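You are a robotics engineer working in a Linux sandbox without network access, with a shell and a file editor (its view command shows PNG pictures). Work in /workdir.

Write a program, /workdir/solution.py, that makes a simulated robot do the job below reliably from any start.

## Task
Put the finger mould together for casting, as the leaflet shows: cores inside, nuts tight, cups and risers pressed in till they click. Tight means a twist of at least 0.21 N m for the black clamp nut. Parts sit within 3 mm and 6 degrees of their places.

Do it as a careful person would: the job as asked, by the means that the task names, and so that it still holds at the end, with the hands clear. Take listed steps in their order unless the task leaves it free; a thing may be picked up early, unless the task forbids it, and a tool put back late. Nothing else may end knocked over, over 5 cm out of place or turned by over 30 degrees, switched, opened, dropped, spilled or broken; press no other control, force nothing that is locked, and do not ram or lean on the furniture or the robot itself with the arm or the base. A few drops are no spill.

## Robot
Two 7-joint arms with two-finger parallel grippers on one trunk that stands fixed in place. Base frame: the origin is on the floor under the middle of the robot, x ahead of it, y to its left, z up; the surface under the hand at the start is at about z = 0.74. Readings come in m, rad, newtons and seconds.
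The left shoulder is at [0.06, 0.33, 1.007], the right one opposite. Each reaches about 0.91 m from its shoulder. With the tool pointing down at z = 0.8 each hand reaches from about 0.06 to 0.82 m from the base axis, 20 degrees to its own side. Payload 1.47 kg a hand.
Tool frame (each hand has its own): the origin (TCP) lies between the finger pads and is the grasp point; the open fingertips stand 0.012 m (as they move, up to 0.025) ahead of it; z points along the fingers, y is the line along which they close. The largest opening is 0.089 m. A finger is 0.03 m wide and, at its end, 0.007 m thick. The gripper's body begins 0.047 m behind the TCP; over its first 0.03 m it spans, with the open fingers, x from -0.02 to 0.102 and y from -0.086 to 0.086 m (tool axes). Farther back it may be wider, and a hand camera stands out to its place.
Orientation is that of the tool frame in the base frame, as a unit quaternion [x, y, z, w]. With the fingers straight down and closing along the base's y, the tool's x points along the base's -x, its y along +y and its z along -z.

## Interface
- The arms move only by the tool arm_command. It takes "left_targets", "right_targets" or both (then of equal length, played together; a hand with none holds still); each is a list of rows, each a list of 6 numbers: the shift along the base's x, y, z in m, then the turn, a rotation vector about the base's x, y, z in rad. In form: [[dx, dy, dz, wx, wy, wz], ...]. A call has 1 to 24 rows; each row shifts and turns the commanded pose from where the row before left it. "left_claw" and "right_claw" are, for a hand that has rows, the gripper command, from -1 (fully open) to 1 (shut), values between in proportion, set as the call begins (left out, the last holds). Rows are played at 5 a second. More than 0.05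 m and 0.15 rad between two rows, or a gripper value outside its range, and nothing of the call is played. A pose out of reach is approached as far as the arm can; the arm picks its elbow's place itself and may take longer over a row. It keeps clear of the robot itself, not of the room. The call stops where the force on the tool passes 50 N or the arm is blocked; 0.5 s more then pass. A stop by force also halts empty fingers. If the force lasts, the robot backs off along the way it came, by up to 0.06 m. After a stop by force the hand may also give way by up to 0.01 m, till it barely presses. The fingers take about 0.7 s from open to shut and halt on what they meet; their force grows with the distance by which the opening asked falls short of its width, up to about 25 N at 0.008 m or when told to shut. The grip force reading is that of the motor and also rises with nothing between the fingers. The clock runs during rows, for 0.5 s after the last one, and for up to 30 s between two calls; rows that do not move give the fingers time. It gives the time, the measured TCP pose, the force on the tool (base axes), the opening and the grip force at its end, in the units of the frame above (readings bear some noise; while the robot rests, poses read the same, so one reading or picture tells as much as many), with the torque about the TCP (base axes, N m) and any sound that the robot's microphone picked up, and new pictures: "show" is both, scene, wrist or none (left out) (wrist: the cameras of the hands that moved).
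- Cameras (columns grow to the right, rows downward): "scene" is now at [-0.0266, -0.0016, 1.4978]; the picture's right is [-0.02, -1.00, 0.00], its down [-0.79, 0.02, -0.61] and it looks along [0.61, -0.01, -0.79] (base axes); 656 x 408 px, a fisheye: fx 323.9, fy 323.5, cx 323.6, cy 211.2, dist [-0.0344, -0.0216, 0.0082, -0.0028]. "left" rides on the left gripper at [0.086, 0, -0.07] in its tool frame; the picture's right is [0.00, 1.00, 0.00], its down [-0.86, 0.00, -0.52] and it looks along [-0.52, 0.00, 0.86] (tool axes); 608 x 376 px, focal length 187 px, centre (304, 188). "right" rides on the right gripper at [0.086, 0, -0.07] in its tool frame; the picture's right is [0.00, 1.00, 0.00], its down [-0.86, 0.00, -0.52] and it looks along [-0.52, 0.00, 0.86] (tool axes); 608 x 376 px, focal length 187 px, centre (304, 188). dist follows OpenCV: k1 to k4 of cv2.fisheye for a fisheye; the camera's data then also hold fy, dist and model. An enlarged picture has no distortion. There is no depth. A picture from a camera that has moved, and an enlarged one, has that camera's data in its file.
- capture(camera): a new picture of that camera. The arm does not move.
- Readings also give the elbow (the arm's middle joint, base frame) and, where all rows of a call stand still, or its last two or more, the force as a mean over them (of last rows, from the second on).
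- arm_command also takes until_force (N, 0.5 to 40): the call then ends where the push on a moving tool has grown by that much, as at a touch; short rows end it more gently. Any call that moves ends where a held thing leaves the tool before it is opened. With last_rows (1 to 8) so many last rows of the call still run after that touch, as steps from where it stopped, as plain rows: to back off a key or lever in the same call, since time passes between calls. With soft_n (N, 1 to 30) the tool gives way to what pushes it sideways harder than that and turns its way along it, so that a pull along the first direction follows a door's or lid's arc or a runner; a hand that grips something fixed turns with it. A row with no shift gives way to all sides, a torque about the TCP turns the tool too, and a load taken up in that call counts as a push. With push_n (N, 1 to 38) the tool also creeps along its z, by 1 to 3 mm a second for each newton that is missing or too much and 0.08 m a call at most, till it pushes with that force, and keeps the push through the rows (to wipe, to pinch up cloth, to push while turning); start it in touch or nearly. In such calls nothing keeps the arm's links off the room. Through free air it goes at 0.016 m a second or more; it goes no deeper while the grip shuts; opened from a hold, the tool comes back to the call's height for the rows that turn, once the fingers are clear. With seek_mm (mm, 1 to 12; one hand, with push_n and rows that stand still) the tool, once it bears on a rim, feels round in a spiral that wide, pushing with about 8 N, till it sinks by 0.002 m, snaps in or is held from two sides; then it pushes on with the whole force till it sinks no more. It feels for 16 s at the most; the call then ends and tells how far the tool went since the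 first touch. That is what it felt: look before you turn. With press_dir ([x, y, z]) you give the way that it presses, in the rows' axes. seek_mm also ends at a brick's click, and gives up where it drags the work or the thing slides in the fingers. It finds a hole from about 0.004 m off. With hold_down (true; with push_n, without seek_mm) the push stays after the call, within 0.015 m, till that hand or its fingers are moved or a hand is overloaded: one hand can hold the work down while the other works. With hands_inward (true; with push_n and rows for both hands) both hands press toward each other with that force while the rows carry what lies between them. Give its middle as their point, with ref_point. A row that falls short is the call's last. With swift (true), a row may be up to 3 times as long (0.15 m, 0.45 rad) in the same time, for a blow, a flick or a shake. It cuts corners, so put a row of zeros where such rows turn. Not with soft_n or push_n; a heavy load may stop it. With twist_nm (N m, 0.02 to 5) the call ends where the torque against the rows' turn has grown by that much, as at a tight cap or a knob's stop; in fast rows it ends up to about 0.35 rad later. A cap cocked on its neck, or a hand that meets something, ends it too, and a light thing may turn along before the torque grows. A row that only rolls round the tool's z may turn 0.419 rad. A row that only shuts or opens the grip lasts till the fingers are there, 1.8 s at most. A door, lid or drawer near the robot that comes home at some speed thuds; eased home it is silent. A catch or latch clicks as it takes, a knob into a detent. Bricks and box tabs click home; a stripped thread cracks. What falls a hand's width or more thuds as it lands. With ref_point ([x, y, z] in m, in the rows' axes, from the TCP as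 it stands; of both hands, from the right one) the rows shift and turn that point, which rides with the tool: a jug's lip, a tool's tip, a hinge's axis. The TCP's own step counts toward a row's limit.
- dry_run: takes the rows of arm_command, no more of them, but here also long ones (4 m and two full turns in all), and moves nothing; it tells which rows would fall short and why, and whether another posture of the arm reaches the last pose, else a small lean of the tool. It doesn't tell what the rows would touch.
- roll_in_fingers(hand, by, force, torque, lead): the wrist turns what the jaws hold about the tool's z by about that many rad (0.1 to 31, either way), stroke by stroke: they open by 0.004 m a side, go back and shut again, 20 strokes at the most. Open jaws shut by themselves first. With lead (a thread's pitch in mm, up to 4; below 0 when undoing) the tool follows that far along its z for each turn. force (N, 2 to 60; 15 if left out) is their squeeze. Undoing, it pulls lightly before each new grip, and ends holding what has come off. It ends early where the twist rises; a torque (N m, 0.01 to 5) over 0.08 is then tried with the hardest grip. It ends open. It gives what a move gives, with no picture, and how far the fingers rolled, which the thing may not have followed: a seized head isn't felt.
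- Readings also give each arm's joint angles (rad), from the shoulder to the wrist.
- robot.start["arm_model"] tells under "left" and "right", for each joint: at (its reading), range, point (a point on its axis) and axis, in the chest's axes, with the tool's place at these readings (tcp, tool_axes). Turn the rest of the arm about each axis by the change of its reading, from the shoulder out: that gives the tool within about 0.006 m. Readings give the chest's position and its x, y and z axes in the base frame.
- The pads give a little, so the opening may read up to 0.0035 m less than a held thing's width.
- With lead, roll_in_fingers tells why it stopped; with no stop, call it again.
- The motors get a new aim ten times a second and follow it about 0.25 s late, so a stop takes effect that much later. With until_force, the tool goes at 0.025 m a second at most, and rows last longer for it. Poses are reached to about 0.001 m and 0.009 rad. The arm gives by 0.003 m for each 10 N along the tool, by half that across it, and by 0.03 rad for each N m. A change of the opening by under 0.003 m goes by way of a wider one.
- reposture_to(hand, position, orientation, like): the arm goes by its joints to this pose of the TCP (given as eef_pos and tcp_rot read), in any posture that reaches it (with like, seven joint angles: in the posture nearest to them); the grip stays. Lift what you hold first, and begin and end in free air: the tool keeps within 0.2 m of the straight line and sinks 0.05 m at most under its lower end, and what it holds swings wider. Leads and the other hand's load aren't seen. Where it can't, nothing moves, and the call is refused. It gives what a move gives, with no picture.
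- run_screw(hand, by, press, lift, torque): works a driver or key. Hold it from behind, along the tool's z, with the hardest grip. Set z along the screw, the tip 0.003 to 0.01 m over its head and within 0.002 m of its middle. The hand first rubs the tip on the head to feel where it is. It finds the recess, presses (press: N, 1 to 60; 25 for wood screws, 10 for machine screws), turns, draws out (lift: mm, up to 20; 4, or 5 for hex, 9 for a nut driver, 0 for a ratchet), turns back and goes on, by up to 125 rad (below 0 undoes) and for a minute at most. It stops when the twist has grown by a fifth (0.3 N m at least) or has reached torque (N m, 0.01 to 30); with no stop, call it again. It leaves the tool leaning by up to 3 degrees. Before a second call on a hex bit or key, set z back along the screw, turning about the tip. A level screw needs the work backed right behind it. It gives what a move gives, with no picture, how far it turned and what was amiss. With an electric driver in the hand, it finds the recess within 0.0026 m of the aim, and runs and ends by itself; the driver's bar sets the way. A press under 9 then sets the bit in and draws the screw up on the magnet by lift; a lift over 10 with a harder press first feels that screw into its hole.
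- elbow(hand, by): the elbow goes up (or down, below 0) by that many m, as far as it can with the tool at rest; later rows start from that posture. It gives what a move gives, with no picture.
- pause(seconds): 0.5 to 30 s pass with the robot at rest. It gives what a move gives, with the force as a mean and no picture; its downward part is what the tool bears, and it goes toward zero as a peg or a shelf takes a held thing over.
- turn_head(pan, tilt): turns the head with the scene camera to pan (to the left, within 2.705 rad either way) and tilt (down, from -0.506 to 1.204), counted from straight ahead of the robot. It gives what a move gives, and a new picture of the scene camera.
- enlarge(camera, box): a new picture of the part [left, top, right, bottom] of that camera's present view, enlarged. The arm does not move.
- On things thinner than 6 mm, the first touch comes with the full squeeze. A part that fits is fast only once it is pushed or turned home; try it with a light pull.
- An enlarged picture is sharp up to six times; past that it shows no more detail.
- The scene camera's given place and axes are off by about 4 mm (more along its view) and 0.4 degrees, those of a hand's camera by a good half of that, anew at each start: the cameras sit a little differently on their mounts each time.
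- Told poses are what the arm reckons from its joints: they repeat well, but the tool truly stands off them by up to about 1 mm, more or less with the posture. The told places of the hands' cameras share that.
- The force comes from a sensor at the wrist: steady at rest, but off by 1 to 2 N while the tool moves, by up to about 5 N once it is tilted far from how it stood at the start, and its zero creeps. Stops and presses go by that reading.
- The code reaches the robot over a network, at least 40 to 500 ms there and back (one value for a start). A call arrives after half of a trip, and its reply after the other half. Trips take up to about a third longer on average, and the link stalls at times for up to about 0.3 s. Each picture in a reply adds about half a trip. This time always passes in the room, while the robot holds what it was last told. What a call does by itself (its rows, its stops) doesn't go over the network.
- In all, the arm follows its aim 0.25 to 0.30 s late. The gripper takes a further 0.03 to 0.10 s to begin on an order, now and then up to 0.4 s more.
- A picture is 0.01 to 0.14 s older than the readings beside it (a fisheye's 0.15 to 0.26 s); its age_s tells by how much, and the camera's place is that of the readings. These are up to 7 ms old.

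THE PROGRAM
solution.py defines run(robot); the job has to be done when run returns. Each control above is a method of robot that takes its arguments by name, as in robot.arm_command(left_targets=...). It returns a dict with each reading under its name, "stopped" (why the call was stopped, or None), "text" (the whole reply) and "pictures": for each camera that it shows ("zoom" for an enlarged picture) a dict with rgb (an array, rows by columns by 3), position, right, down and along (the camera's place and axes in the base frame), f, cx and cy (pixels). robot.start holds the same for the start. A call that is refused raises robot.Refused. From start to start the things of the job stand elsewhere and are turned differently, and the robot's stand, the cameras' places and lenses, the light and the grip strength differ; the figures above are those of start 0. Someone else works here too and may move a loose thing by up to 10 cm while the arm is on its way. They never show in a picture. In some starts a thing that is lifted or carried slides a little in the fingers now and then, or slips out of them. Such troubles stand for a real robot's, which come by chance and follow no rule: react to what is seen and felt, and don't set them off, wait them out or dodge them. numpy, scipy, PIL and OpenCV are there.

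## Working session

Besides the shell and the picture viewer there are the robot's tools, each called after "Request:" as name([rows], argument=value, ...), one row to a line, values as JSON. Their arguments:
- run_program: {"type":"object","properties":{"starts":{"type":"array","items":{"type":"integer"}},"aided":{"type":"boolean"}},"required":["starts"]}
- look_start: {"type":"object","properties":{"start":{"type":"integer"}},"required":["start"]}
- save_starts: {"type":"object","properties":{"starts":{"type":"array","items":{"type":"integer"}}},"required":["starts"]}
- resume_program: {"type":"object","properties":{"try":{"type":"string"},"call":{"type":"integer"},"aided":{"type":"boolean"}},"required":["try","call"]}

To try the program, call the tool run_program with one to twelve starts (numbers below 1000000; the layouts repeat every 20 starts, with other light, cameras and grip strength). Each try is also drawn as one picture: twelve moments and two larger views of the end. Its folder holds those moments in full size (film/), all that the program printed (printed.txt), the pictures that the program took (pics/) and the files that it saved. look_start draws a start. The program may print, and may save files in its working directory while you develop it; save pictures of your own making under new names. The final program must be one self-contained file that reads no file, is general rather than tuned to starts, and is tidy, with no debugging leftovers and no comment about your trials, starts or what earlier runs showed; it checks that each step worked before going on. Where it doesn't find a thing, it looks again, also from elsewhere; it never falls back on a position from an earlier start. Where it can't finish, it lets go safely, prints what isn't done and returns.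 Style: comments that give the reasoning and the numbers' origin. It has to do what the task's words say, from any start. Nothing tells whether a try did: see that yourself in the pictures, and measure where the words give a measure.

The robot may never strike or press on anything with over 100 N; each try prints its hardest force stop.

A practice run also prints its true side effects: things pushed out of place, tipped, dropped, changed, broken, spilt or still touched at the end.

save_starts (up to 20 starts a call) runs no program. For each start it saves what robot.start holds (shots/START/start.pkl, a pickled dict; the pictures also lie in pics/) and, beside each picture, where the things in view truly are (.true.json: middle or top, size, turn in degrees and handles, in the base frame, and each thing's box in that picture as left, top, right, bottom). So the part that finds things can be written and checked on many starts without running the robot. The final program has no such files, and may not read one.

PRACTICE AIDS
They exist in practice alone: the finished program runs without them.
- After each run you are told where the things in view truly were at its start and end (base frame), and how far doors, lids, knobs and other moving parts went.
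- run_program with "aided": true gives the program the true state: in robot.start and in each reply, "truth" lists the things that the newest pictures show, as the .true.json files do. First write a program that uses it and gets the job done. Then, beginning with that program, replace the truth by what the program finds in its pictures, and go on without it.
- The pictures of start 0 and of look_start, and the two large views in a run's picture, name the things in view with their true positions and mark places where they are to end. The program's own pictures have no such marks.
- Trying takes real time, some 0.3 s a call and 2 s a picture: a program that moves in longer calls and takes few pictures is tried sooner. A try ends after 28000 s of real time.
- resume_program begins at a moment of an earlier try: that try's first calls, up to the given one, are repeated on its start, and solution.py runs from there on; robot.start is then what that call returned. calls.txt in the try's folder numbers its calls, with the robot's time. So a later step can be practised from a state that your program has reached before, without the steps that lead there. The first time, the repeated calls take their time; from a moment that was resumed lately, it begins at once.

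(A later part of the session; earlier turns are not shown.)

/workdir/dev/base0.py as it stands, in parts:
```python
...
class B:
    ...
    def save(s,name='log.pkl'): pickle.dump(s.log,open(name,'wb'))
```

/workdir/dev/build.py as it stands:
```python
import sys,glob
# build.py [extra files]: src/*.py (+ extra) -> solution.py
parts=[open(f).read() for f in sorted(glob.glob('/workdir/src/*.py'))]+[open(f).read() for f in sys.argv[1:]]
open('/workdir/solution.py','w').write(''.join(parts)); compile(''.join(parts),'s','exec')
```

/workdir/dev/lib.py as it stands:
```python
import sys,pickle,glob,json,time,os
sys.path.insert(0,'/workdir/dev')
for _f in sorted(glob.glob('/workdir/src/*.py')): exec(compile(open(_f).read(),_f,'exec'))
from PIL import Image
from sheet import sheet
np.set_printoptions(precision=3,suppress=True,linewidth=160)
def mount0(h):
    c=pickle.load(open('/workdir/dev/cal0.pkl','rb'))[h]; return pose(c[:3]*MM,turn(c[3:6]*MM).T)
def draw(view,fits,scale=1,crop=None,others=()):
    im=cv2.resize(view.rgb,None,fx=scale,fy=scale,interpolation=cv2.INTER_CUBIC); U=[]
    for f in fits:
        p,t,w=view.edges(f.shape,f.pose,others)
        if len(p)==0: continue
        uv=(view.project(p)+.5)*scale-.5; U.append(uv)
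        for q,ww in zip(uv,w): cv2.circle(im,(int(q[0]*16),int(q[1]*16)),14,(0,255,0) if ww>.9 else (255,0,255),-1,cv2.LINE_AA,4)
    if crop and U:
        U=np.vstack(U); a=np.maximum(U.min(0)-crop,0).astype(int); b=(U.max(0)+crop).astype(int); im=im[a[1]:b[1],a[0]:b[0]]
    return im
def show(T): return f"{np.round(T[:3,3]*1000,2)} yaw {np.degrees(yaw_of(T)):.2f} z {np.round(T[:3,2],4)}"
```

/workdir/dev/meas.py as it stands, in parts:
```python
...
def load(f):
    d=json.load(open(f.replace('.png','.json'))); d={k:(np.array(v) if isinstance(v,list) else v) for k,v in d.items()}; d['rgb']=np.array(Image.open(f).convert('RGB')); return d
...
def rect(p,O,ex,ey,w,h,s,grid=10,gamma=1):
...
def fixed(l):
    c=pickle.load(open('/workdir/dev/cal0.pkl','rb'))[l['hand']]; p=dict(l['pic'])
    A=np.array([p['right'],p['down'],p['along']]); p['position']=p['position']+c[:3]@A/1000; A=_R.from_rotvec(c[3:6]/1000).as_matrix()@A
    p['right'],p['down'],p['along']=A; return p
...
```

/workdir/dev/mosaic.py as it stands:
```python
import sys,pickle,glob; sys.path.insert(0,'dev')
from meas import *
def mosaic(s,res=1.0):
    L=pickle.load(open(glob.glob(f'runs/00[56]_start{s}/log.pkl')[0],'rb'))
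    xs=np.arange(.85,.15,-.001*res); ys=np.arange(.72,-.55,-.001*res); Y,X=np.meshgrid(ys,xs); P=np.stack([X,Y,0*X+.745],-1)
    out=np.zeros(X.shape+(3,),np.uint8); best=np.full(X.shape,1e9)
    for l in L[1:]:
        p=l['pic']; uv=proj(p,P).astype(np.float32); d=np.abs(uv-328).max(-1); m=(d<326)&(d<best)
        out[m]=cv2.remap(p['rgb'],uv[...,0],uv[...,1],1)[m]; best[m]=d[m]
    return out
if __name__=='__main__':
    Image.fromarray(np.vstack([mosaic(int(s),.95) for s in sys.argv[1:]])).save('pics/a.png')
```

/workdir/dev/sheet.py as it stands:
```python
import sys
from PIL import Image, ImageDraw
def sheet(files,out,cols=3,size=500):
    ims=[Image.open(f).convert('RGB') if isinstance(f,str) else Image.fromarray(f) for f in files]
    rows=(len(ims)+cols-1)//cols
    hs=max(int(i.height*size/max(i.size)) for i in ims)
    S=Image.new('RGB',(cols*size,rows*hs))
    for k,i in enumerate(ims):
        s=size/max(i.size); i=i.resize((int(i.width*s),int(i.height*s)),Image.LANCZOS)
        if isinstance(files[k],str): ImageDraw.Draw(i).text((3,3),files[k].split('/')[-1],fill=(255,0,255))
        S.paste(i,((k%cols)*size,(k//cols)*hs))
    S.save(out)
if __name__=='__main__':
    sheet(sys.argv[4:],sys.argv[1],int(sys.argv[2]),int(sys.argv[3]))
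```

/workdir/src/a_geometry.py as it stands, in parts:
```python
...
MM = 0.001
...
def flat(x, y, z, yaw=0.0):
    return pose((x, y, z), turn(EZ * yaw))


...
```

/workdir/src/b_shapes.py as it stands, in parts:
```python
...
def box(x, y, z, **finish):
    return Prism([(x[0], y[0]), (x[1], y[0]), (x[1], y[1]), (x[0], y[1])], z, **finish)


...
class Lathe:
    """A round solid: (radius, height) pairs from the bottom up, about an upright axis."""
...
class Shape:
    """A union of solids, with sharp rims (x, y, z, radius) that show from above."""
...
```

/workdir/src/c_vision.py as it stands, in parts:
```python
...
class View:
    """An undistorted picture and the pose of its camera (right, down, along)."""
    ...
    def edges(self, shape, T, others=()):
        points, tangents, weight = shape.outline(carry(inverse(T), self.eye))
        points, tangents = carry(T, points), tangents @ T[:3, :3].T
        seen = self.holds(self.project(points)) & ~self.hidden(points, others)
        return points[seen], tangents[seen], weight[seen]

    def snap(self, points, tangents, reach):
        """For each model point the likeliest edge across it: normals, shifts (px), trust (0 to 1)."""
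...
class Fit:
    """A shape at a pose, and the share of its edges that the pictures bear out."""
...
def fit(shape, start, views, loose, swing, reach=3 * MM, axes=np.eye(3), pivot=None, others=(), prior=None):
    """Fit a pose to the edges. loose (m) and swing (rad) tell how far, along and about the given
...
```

```bash
cd /workdir; wc runs/007*/printed.txt; head -c 7000 runs/007*/printed.txt
```

```text
  57 1405 8581 runs/007_start0/printed.txt
{'stopped': None, 'every row is in reach': '', 'pictures': {}} every row is in reach
{'stopped': None, 'left hand would fall short': 'row 1 (row 1: joint 7 at its end (1 is at the shoulder); short by 0.0 m and 0.524 rad; another posture of the arm reaches the last pose)', 'pictures': {}} left hand would fall short: row 1 (row 1: joint 7 at its end (1 is at the shoulder); short by 0.0 m and 0.524 rad; another posture of the arm reaches the last pose)
{'stopped': None, 'left hand would fall short': 'row 1 (row 1: the arm is stretched; short by 0.319 m and 0.0 rad; no clear posture reaches the last pose from here)', 'pictures': {}} left hand would fall short: row 1 (row 1: the arm is stretched; short by 0.319 m and 0.0 rad; no clear posture reaches the last pose from here)
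0 [0.33, -0.3897, 0.8003] [0.298, 0.955, 0.0, 0.001] [0.4, -0.2, -0.1]
0 [0.33, -0.3897, 0.8003] [0.298, 0.955, -0.001, 0.001] [0.4, 0.0, 0.3]
0.0002 [0.3313, -0.3898, 0.8002] [0.298, 0.955, 0.0, 0.001] [0.6, -0.4, -0.2]
0.0002 [0.3312, -0.3898, 0.8002] [0.298, 0.955, -0.001, 0.001] [0.4, -0.4, 0.1]
0.0002 [0.3312, -0.3898, 0.8002] [0.298, 0.955, -0.001, 0.001] [0.7, 0.0, 0.5]
-0.0002 [0.3312, -0.3898, 0.8002] [0.298, 0.955, -0.001, 0.001] [0.1, 0.3, 0.3]
-0.0002 [0.3312, -0.3898, 0.8002] [0.298, 0.955, -0.001, 0.001] [0.0, 0.1, 0.5]
-0.0002 [0.3312, -0.3898, 0.8002] [0.298, 0.955, -0.001, 0.001] [0.2, 0.3, 0.4]
0.001 [0.3312, -0.3898, 0.8002] [0.298, 0.955, -0.001, 0.001] [0.0, 0.3, 0.5]
0 [0.3312, -0.3898, 0.8002] [0.298, 0.955, -0.001, 0.001] [0.1, 0.4, 0.5]
STOP stopped in row 17 (right hand): the force on the tool changed by as much as was asked; the commanded pose now lies on the row's line, as far along as the tool got
-1 {'stopped': "stopped in row 17 (right hand): the force on the tool changed by as much as was asked; the commanded pose now lies on the row's line, as far along as the tool got", 'time_s': 24.3, 'eef_pos': [0.3301, -0.3898, 0.7524], 'tcp_rot': [0.294, 0.956, -0.001, 0.0], 'contact_force': [0.0, 0.4, 0.3], 'moment': [-0.06, 0.0, 0.01], 'opening': 0.0888, 'gripper_force': 0.0, 'stopped in row 17 (right hand)': "the force on the tool changed by as much as was asked; the commanded pose now lies on the row's line, as far along as the tool got"}
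STOP stopped in row 12 (right hand): the force on the tool changed by as much as was asked; the commanded pose now lies on the row's line, as far along as the tool got
-0.5 {'stopped': "stopped in row 12 (right hand): the force on the tool changed by as much as was asked; the commanded pose now lies on the row's line, as far along as the tool got", 'time_s': 31.4, 'eef_pos': [0.3302, -0.3903, 0.7597], 'tcp_rot': [0.294, 0.956, 0.0, 0.0], 'contact_force': [-0.4, -0.5, 0.9], 'moment': [0.08, -0.07, 0.0], 'opening': 0.0667, 'gripper_force': 0.3, 'stopped in row 12 (right hand)': "the force on the tool changed by as much as was asked; the commanded pose now lies on the row's line, as far along as the tool got"}
STOP stopped in row 9 (right hand): the force on the tool changed by as much as was asked; the commanded pose now lies on the row's line, as far along as the tool got
0 {'stopped': "stopped in row 9 (right hand): the force on the tool changed by as much as was asked; the commanded pose now lies on the row's line, as far along as the tool got", 'time_s': 37.4, 'eef_pos': [0.3301, -0.3898, 0.7639], 'tcp_rot': [0.298, 0.955, 0.0, 0.0], 'contact_force': [0.7, -0.5, 0.4], 'moment': [0.07, 0.09, 0.0], 'opening': 0.0439, 'gripper_force': 0.1, 'stopped in row 9 (right hand)': "the force on the tool changed by as much as was asked; the commanded pose now lies on the row's line, as far along as the tool got"}
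STOP stopped in row 9 (right hand): the force on the tool changed by as much as was asked; the commanded pose now lies on the row's line, as far along as the tool got
0.4 {'stopped': "stopped in row 9 (right hand): the force on the tool changed by as much as was asked; the commanded pose now lies on the row's line, as far along as the tool got", 'time_s': 43.8, 'eef_pos': [0.3302, -0.3898, 0.7651], 'tcp_rot': [0.298, 0.955, 0.0, 0.0], 'contact_force': [-0.2, -0.8, 0.7], 'moment': [0.11, -0.03, -0.01], 'opening': 0.0267, 'gripper_force': 0.1, 'stopped in row 9 (right hand)': "the force on the tool changed by as much as was asked; the commanded pose now lies on the row's line, as far along as the tool got"}
STOP stopped in row 9 (right hand): the force on the tool changed by as much as was asked; the commanded pose now lies on the row's line, as far along as the tool got
0.75 {'stopped': "stopped in row 9 (right hand): the force on the tool changed by as much as was asked; the commanded pose now lies on the row's line, as far along as the tool got", 'time_s': 50.2, 'eef_pos': [0.3301, -0.3897, 0.7651], 'tcp_rot': [0.295, 0.956, 0.0, 0.0], 'contact_force': [-0.3, -0.3, 1.3], 'moment': [0.07, -0.03, 0.01], 'opening': 0.0112, 'gripper_force': 0.2, 'stopped in row 9 (right hand)': "the force on the tool changed by as much as was asked; the commanded pose now lies on the row's line, as far along as the tool got"}
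STOP stopped in row 9 (right hand): the force on the tool changed by as much as was asked; the commanded pose now lies on the row's line, as far along as the tool got
1 {'stopped': "stopped in row 9 (right hand): the force on the tool changed by as much as was asked; the commanded pose now lies on the row's line, as far along as the tool got", 'time_s': 56.6, 'eef_pos': [0.3298, -0.3906, 0.7643], 'tcp_rot': [0.295, 0.956, 0.0, 0.0], 'contact_force': [0.0, 0.2, 0.7], 'moment': [-0.03, 0.0, 0.0], 'opening': 0.0, 'gripper_force': 18.6, 'stopped in row 9 (right hand)': "the force on the tool changed by as much as was asked; the commanded pose now lies on the row's line, as far along as the tool got"}
time_s: 56.6
left_eef_pos: [0.4272, 0.1774, 1.0317]
left_tcp_rot: [0.0, 1.0, 0.0, 0.0]
left_contact_force: [0.1, -0.1, -0.1]
left_moment: [0.01, 0.01, 0.0]
left_opening: 0.0888
left_gripper_force: 0.1
left_joint angles: [0.684, -0.284, -0.255, 2.138, -0.073, 1.279, -2.683]
left_elbow: [0.0431, 0.3608, 1.303]
right_eef_pos: [0.3298, -0.3906, 0.7643]
right_tcp_rot: [0.295, 0.956, 0.0, 0.0]
right_contact_force: [0.0, 0.2, 0.7]
right_moment: [-0.03, 0.0, 0.0]
right_opening: 0.0
right_gripper_force: 18.6
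right_joint angles: [0.979, -0.543, -1.435, 2.854, -1.028, 0.642, -2.051]
right_elbow: [0.022, -0.4799, 1.261]
right joints allow a turn about the tool's z of: [5.76, -1.047]
chest position: [-0.0, 0.0002, 1.0071]
chest axes: [[1.0, 0.0, 0.0], [0.0, 1.0, 0.0], [0.0, 0.0, 1.0]]
head pan, tilt: [-0.021, 0.916]
stopped in row 9 (right hand): the force on the tool changed by as much as was asked; the commanded pose now lies on the row's line, as far along as the tool got
o [-0.0003 -0.0004 -0.0002] [0. 0. 0.]
[381.01 246.88 740.05] yaw -97.25 z [ 0. -0.  1.] 0.9827937395886722
{'stopped': None, 'time_s': 77.7, 'eef_pos': [0.3916, 0.3299, 0.7634], 'tcp_rot': [0
```

```bash
cd /workdir
cat > /tmp/t.py <<'EOF'
exec(open('/workdir/dev/lib.py').read())
L=pickle.load(open('runs/007_start0/log.pkl','rb'))
sheet([L[i]['pic']['rgb'] for i in (0,2,3,4,5,9)],'pics/a.png',3,500)
EOF
python3 /tmp/t.py
```

```text
(no output)
```

View /workdir/pics/a.png

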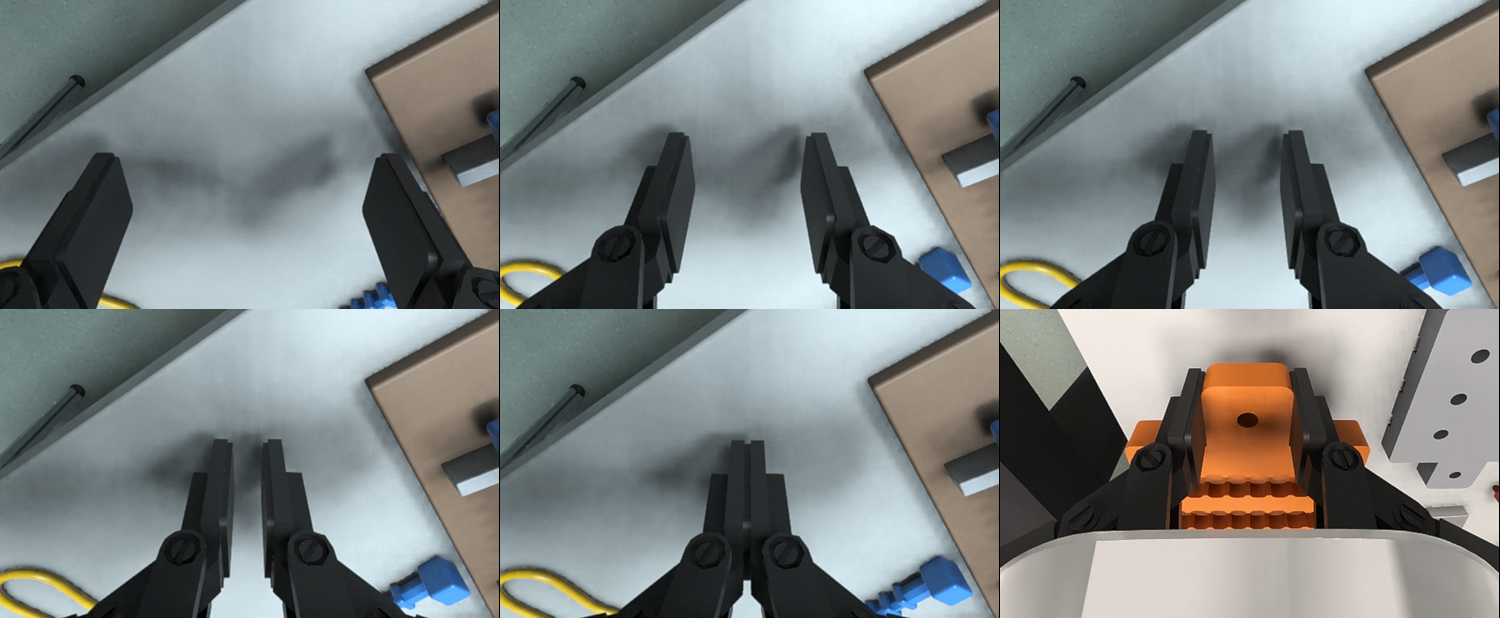

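```bash
cd /workdir
cat > /tmp/t.py <<'EOF'
import sys; sys.path.insert(0,'dev')
from meas import *
L=pickle.load(open('runs/004_start0/log.pkl','rb')); K=pickle.load(open('runs/003_start0/log.pkl','rb'))
a=rect(fixed(L[28]),[.5575-.1,-.2394,.749],[1,0,0],[0,1,0],340,220,2.5)
b=rect(fixed(L[15]),[.33,0,.756],[0,-1,0],[1,0,0],130,88,5,5)
c=rect(fixed(L[28]),[.5575-.1,-.2394,.7612],[1,0,0],[0,1,0],340,220,2.5)
d=np.zeros((1100,650,3),np.uint8); d[:440]=b
Image.fromarray(np.hstack([np.vstack([a,c]),d])).save('pics/a.png')
EOF
python3 /tmp/t.py
```

```text
(no output)
```

View /workdir/pics/a.png

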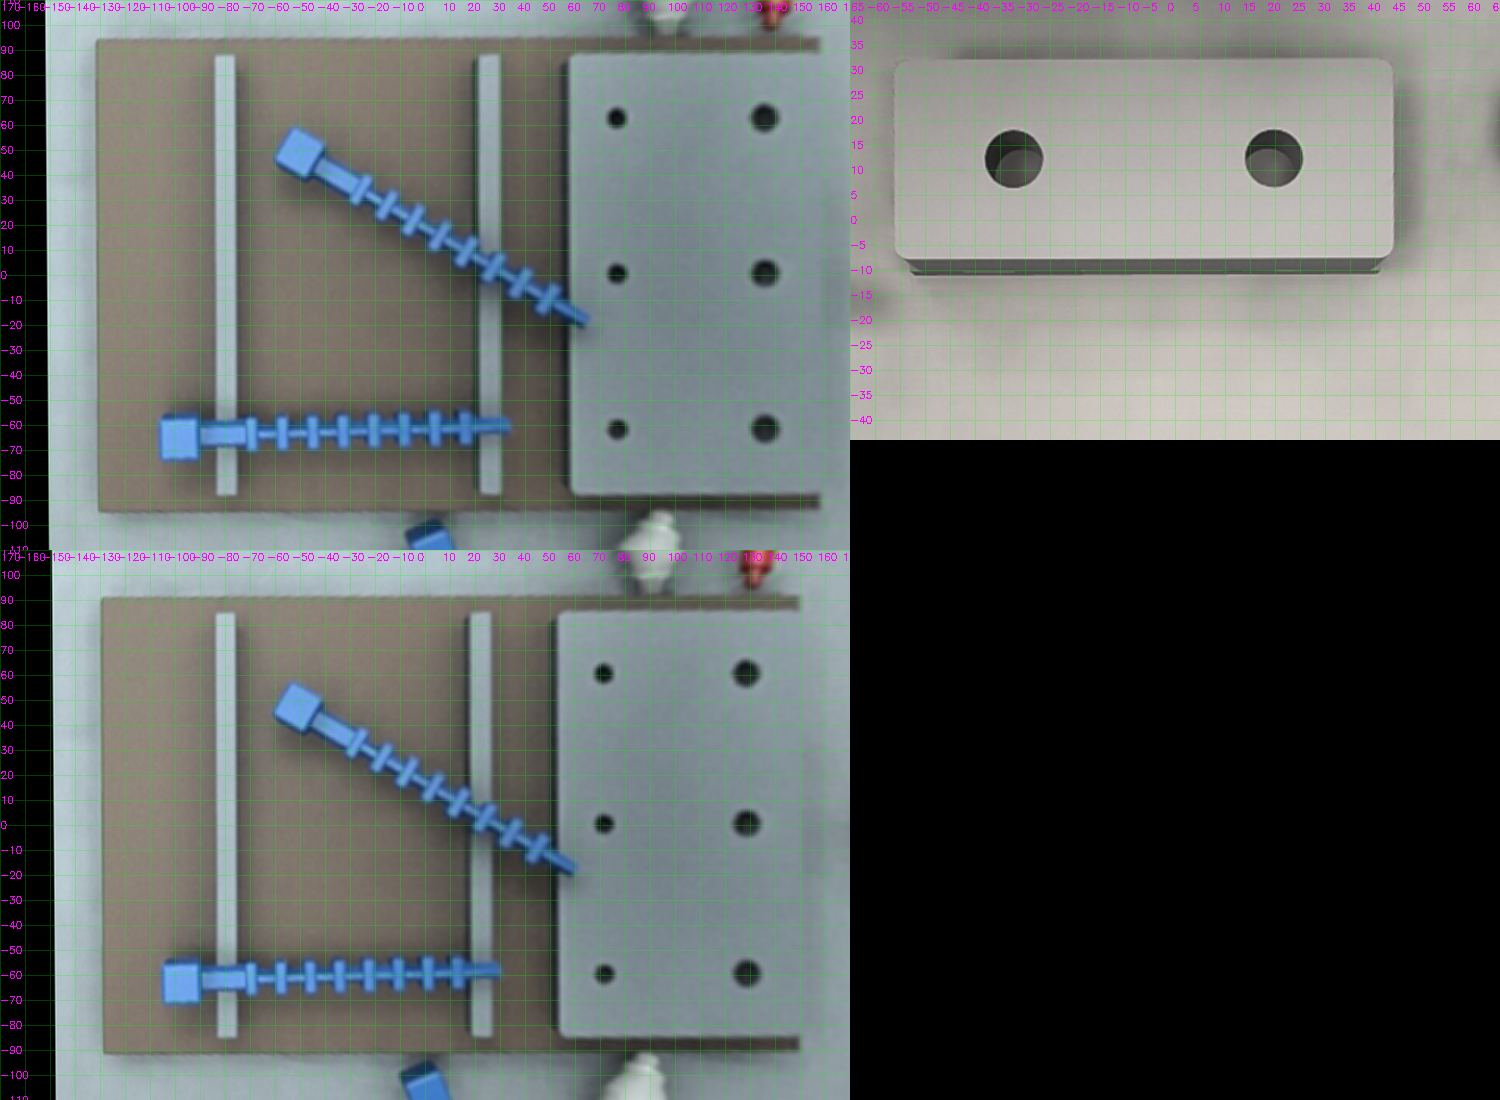

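```bash
cd /workdir
cat > dev/dims.py <<'EOF'
exec(open('/workdir/dev/lib.py').read())
def cost(shape,T,vs):
    c=n=0
    for v in vs:
        p,t,w=v.edges(shape,T)
        if len(p)<5: continue
        sc=v.f/np.linalg.norm(v.eye-T[:3,3]); _,s,tr=v.snap(p,t,max(2.5,1.0*MM*sc)); e=s/(0.5+0.15*MM*sc)
        c+=np.sum(w*tr/(1+e**2)); n+=w.sum()
    return -c/n
def tune(make,x0,T,vs,loose=(.01,.01,.0001),swing=(.0005,.0005,.05),rounds=(1,.5,.25,.12)):
    x=dict(x0); sh=make(**x); T=fit(sh,T,vs,loose,swing).pose; best=cost(sh,T,vs); print(sh.name,'start',round(best,3))
    for d in rounds:
        for k in x:
            for sg in (1,-1):
                while True:
                    y=dict(x); y[k]+=sg*d; s2=make(**y); T2=fit(s2,T,vs,loose,swing,reach=1.2*MM).pose; c=cost(s2,T2,vs)
                    if c<best-1e-4: x,best,T,sh=y,c,T2,s2
                    else: break
    print(round(best,3),{k:round(v,2) for k,v in x.items()},show(T)); return Fit(sh,T)
EOF
cat > /tmp/t.py <<'EOF'
exec(open('/workdir/dev/dims.py').read())
L=pickle.load(open('runs/004_start0/log.pkl','rb')); K=pickle.load(open('runs/003_start0/log.pkl','rb'))
V=lambda ls: [View(l['pic'],mount0(l['hand'])) for l in ls]
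def plate(t,a,b,top,r,ch,sx): return Shape('p',[box((-a,a),(-b,b),(0,t))]+[Lathe([(r,t),(r,top-ch),(r-1.1,top)],(x,0)) for x in (-sx,sx)],step=3)
tune(plate,dict(t=8,a=105,b=55,top=66,r=4,ch=2,sx=83),flat(.5256,.006,.74,np.radians(-90)),V([K[4],L[14],L[13],K[5],K[7],K[6],L[10]]))
def washer(h,r,ch,b): return Shape('w',[Lathe([(r-ch,0),(r,ch),(r,h-ch),(r-ch,h)])],[(0,0,h,b)])
tune(washer,dict(h=8.6,r=14,ch=.61,b=5.2),flat(.4285,-.0453,.74),V([L[12],K[7],L[14]]))
def blk(h,a,b,r,s): return Shape('b',[box((-b,b),(-a,a),(0,h),corner=3)],[(0,y,h,r) for y in(-s,s)],step=3)
tune(blk,dict(h=16,a=50,b=20,r=5.8,s=26),flat(.3425,.006,.74),V([L[15],K[7],L[10]]))
def rack(t,h,hr,x0,x1,w,r1,r2,b0,b1,wb): return Shape('r',[box((x0,x1),(-w,w),(0,t)),box((r1-4,r1+4),(-85,85),(t,hr)),box((r2-4,r2+4),(-85,85),(t,hr)),box((b0,b1),(-wb,wb),(t,h),corner=3)],[(x,y,h,r) for x,r in((71.5,4.2),(128.5,5.6)) for y in(-60,0,60)],step=6)
tune(rack,dict(t=9,h=21,hr=23.5,x0=-131.5,x1=157,w=94.5,r1=-79.7,r2=22.7,b0=54,b1=149.5,wb=85),flat(.4575,-.2394,.74),V([L[28],L[29],K[13],L[16],L[22],L[23],K[9]]),rounds=(1,.4))
EOF
time python3 /tmp/t.py
```

```text
p start -0.454
-0.657 {'t': 9.37, 'a': 104.62, 'b': 54.75, 'top': 64.24, 'r': 3.88, 'ch': -0.01, 'sx': 83.12} [525.43   6.13 740.21] yaw -89.86 z [-0.003 -0.001  1.   ]
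w start -0.545
-0.667 {'h': 8.36, 'r': 13.25, 'ch': 0.23, 'b': 4.83} [428.57 -45.39 740.43] yaw -0.00 z [-0.  0.  1.]
b start -0.701
-0.755 {'h': 15.5, 'a': 49.87, 'b': 20, 'r': 5.68, 's': 25.87} [342.37   6.07 740.19] yaw 0.19 z [-0. -0.  1.]
r start -0.509
-0.659 {'t': 9.4, 'h': 21.6, 'hr': 20.9, 'x0': -131.5, 'x1': 157, 'w': 94.5, 'r1': -79.7, 'r2': 22.3, 'b0': 53.4, 'b1': 150.3, 'wb': 85} [ 457.41 -239.45  739.8 ] yaw 0.14 z [ 0.    -0.001  1.   ]
real	0m26.153s
user	0m25.886s
sys	0m0.220s
```

```bash
cd /workdir; cat > /tmp/t2.py <<'EOF'
import sys; sys.path.insert(0,'dev')
from mosaic import *
ims=[cv2.resize(mosaic(s,1),None,fx=.39,fy=.39,interpolation=cv2.INTER_AREA) for s in [0,1,2,3,4,5,6,7,8,9,10,12,14,15,16]]
Image.fromarray(np.vstack([np.hstack(ims[i:i+3]) for i in range(0,15,3)])).save('pics/b.png')
EOF
python3 /tmp/t2.py
```

```text
(no output)
```

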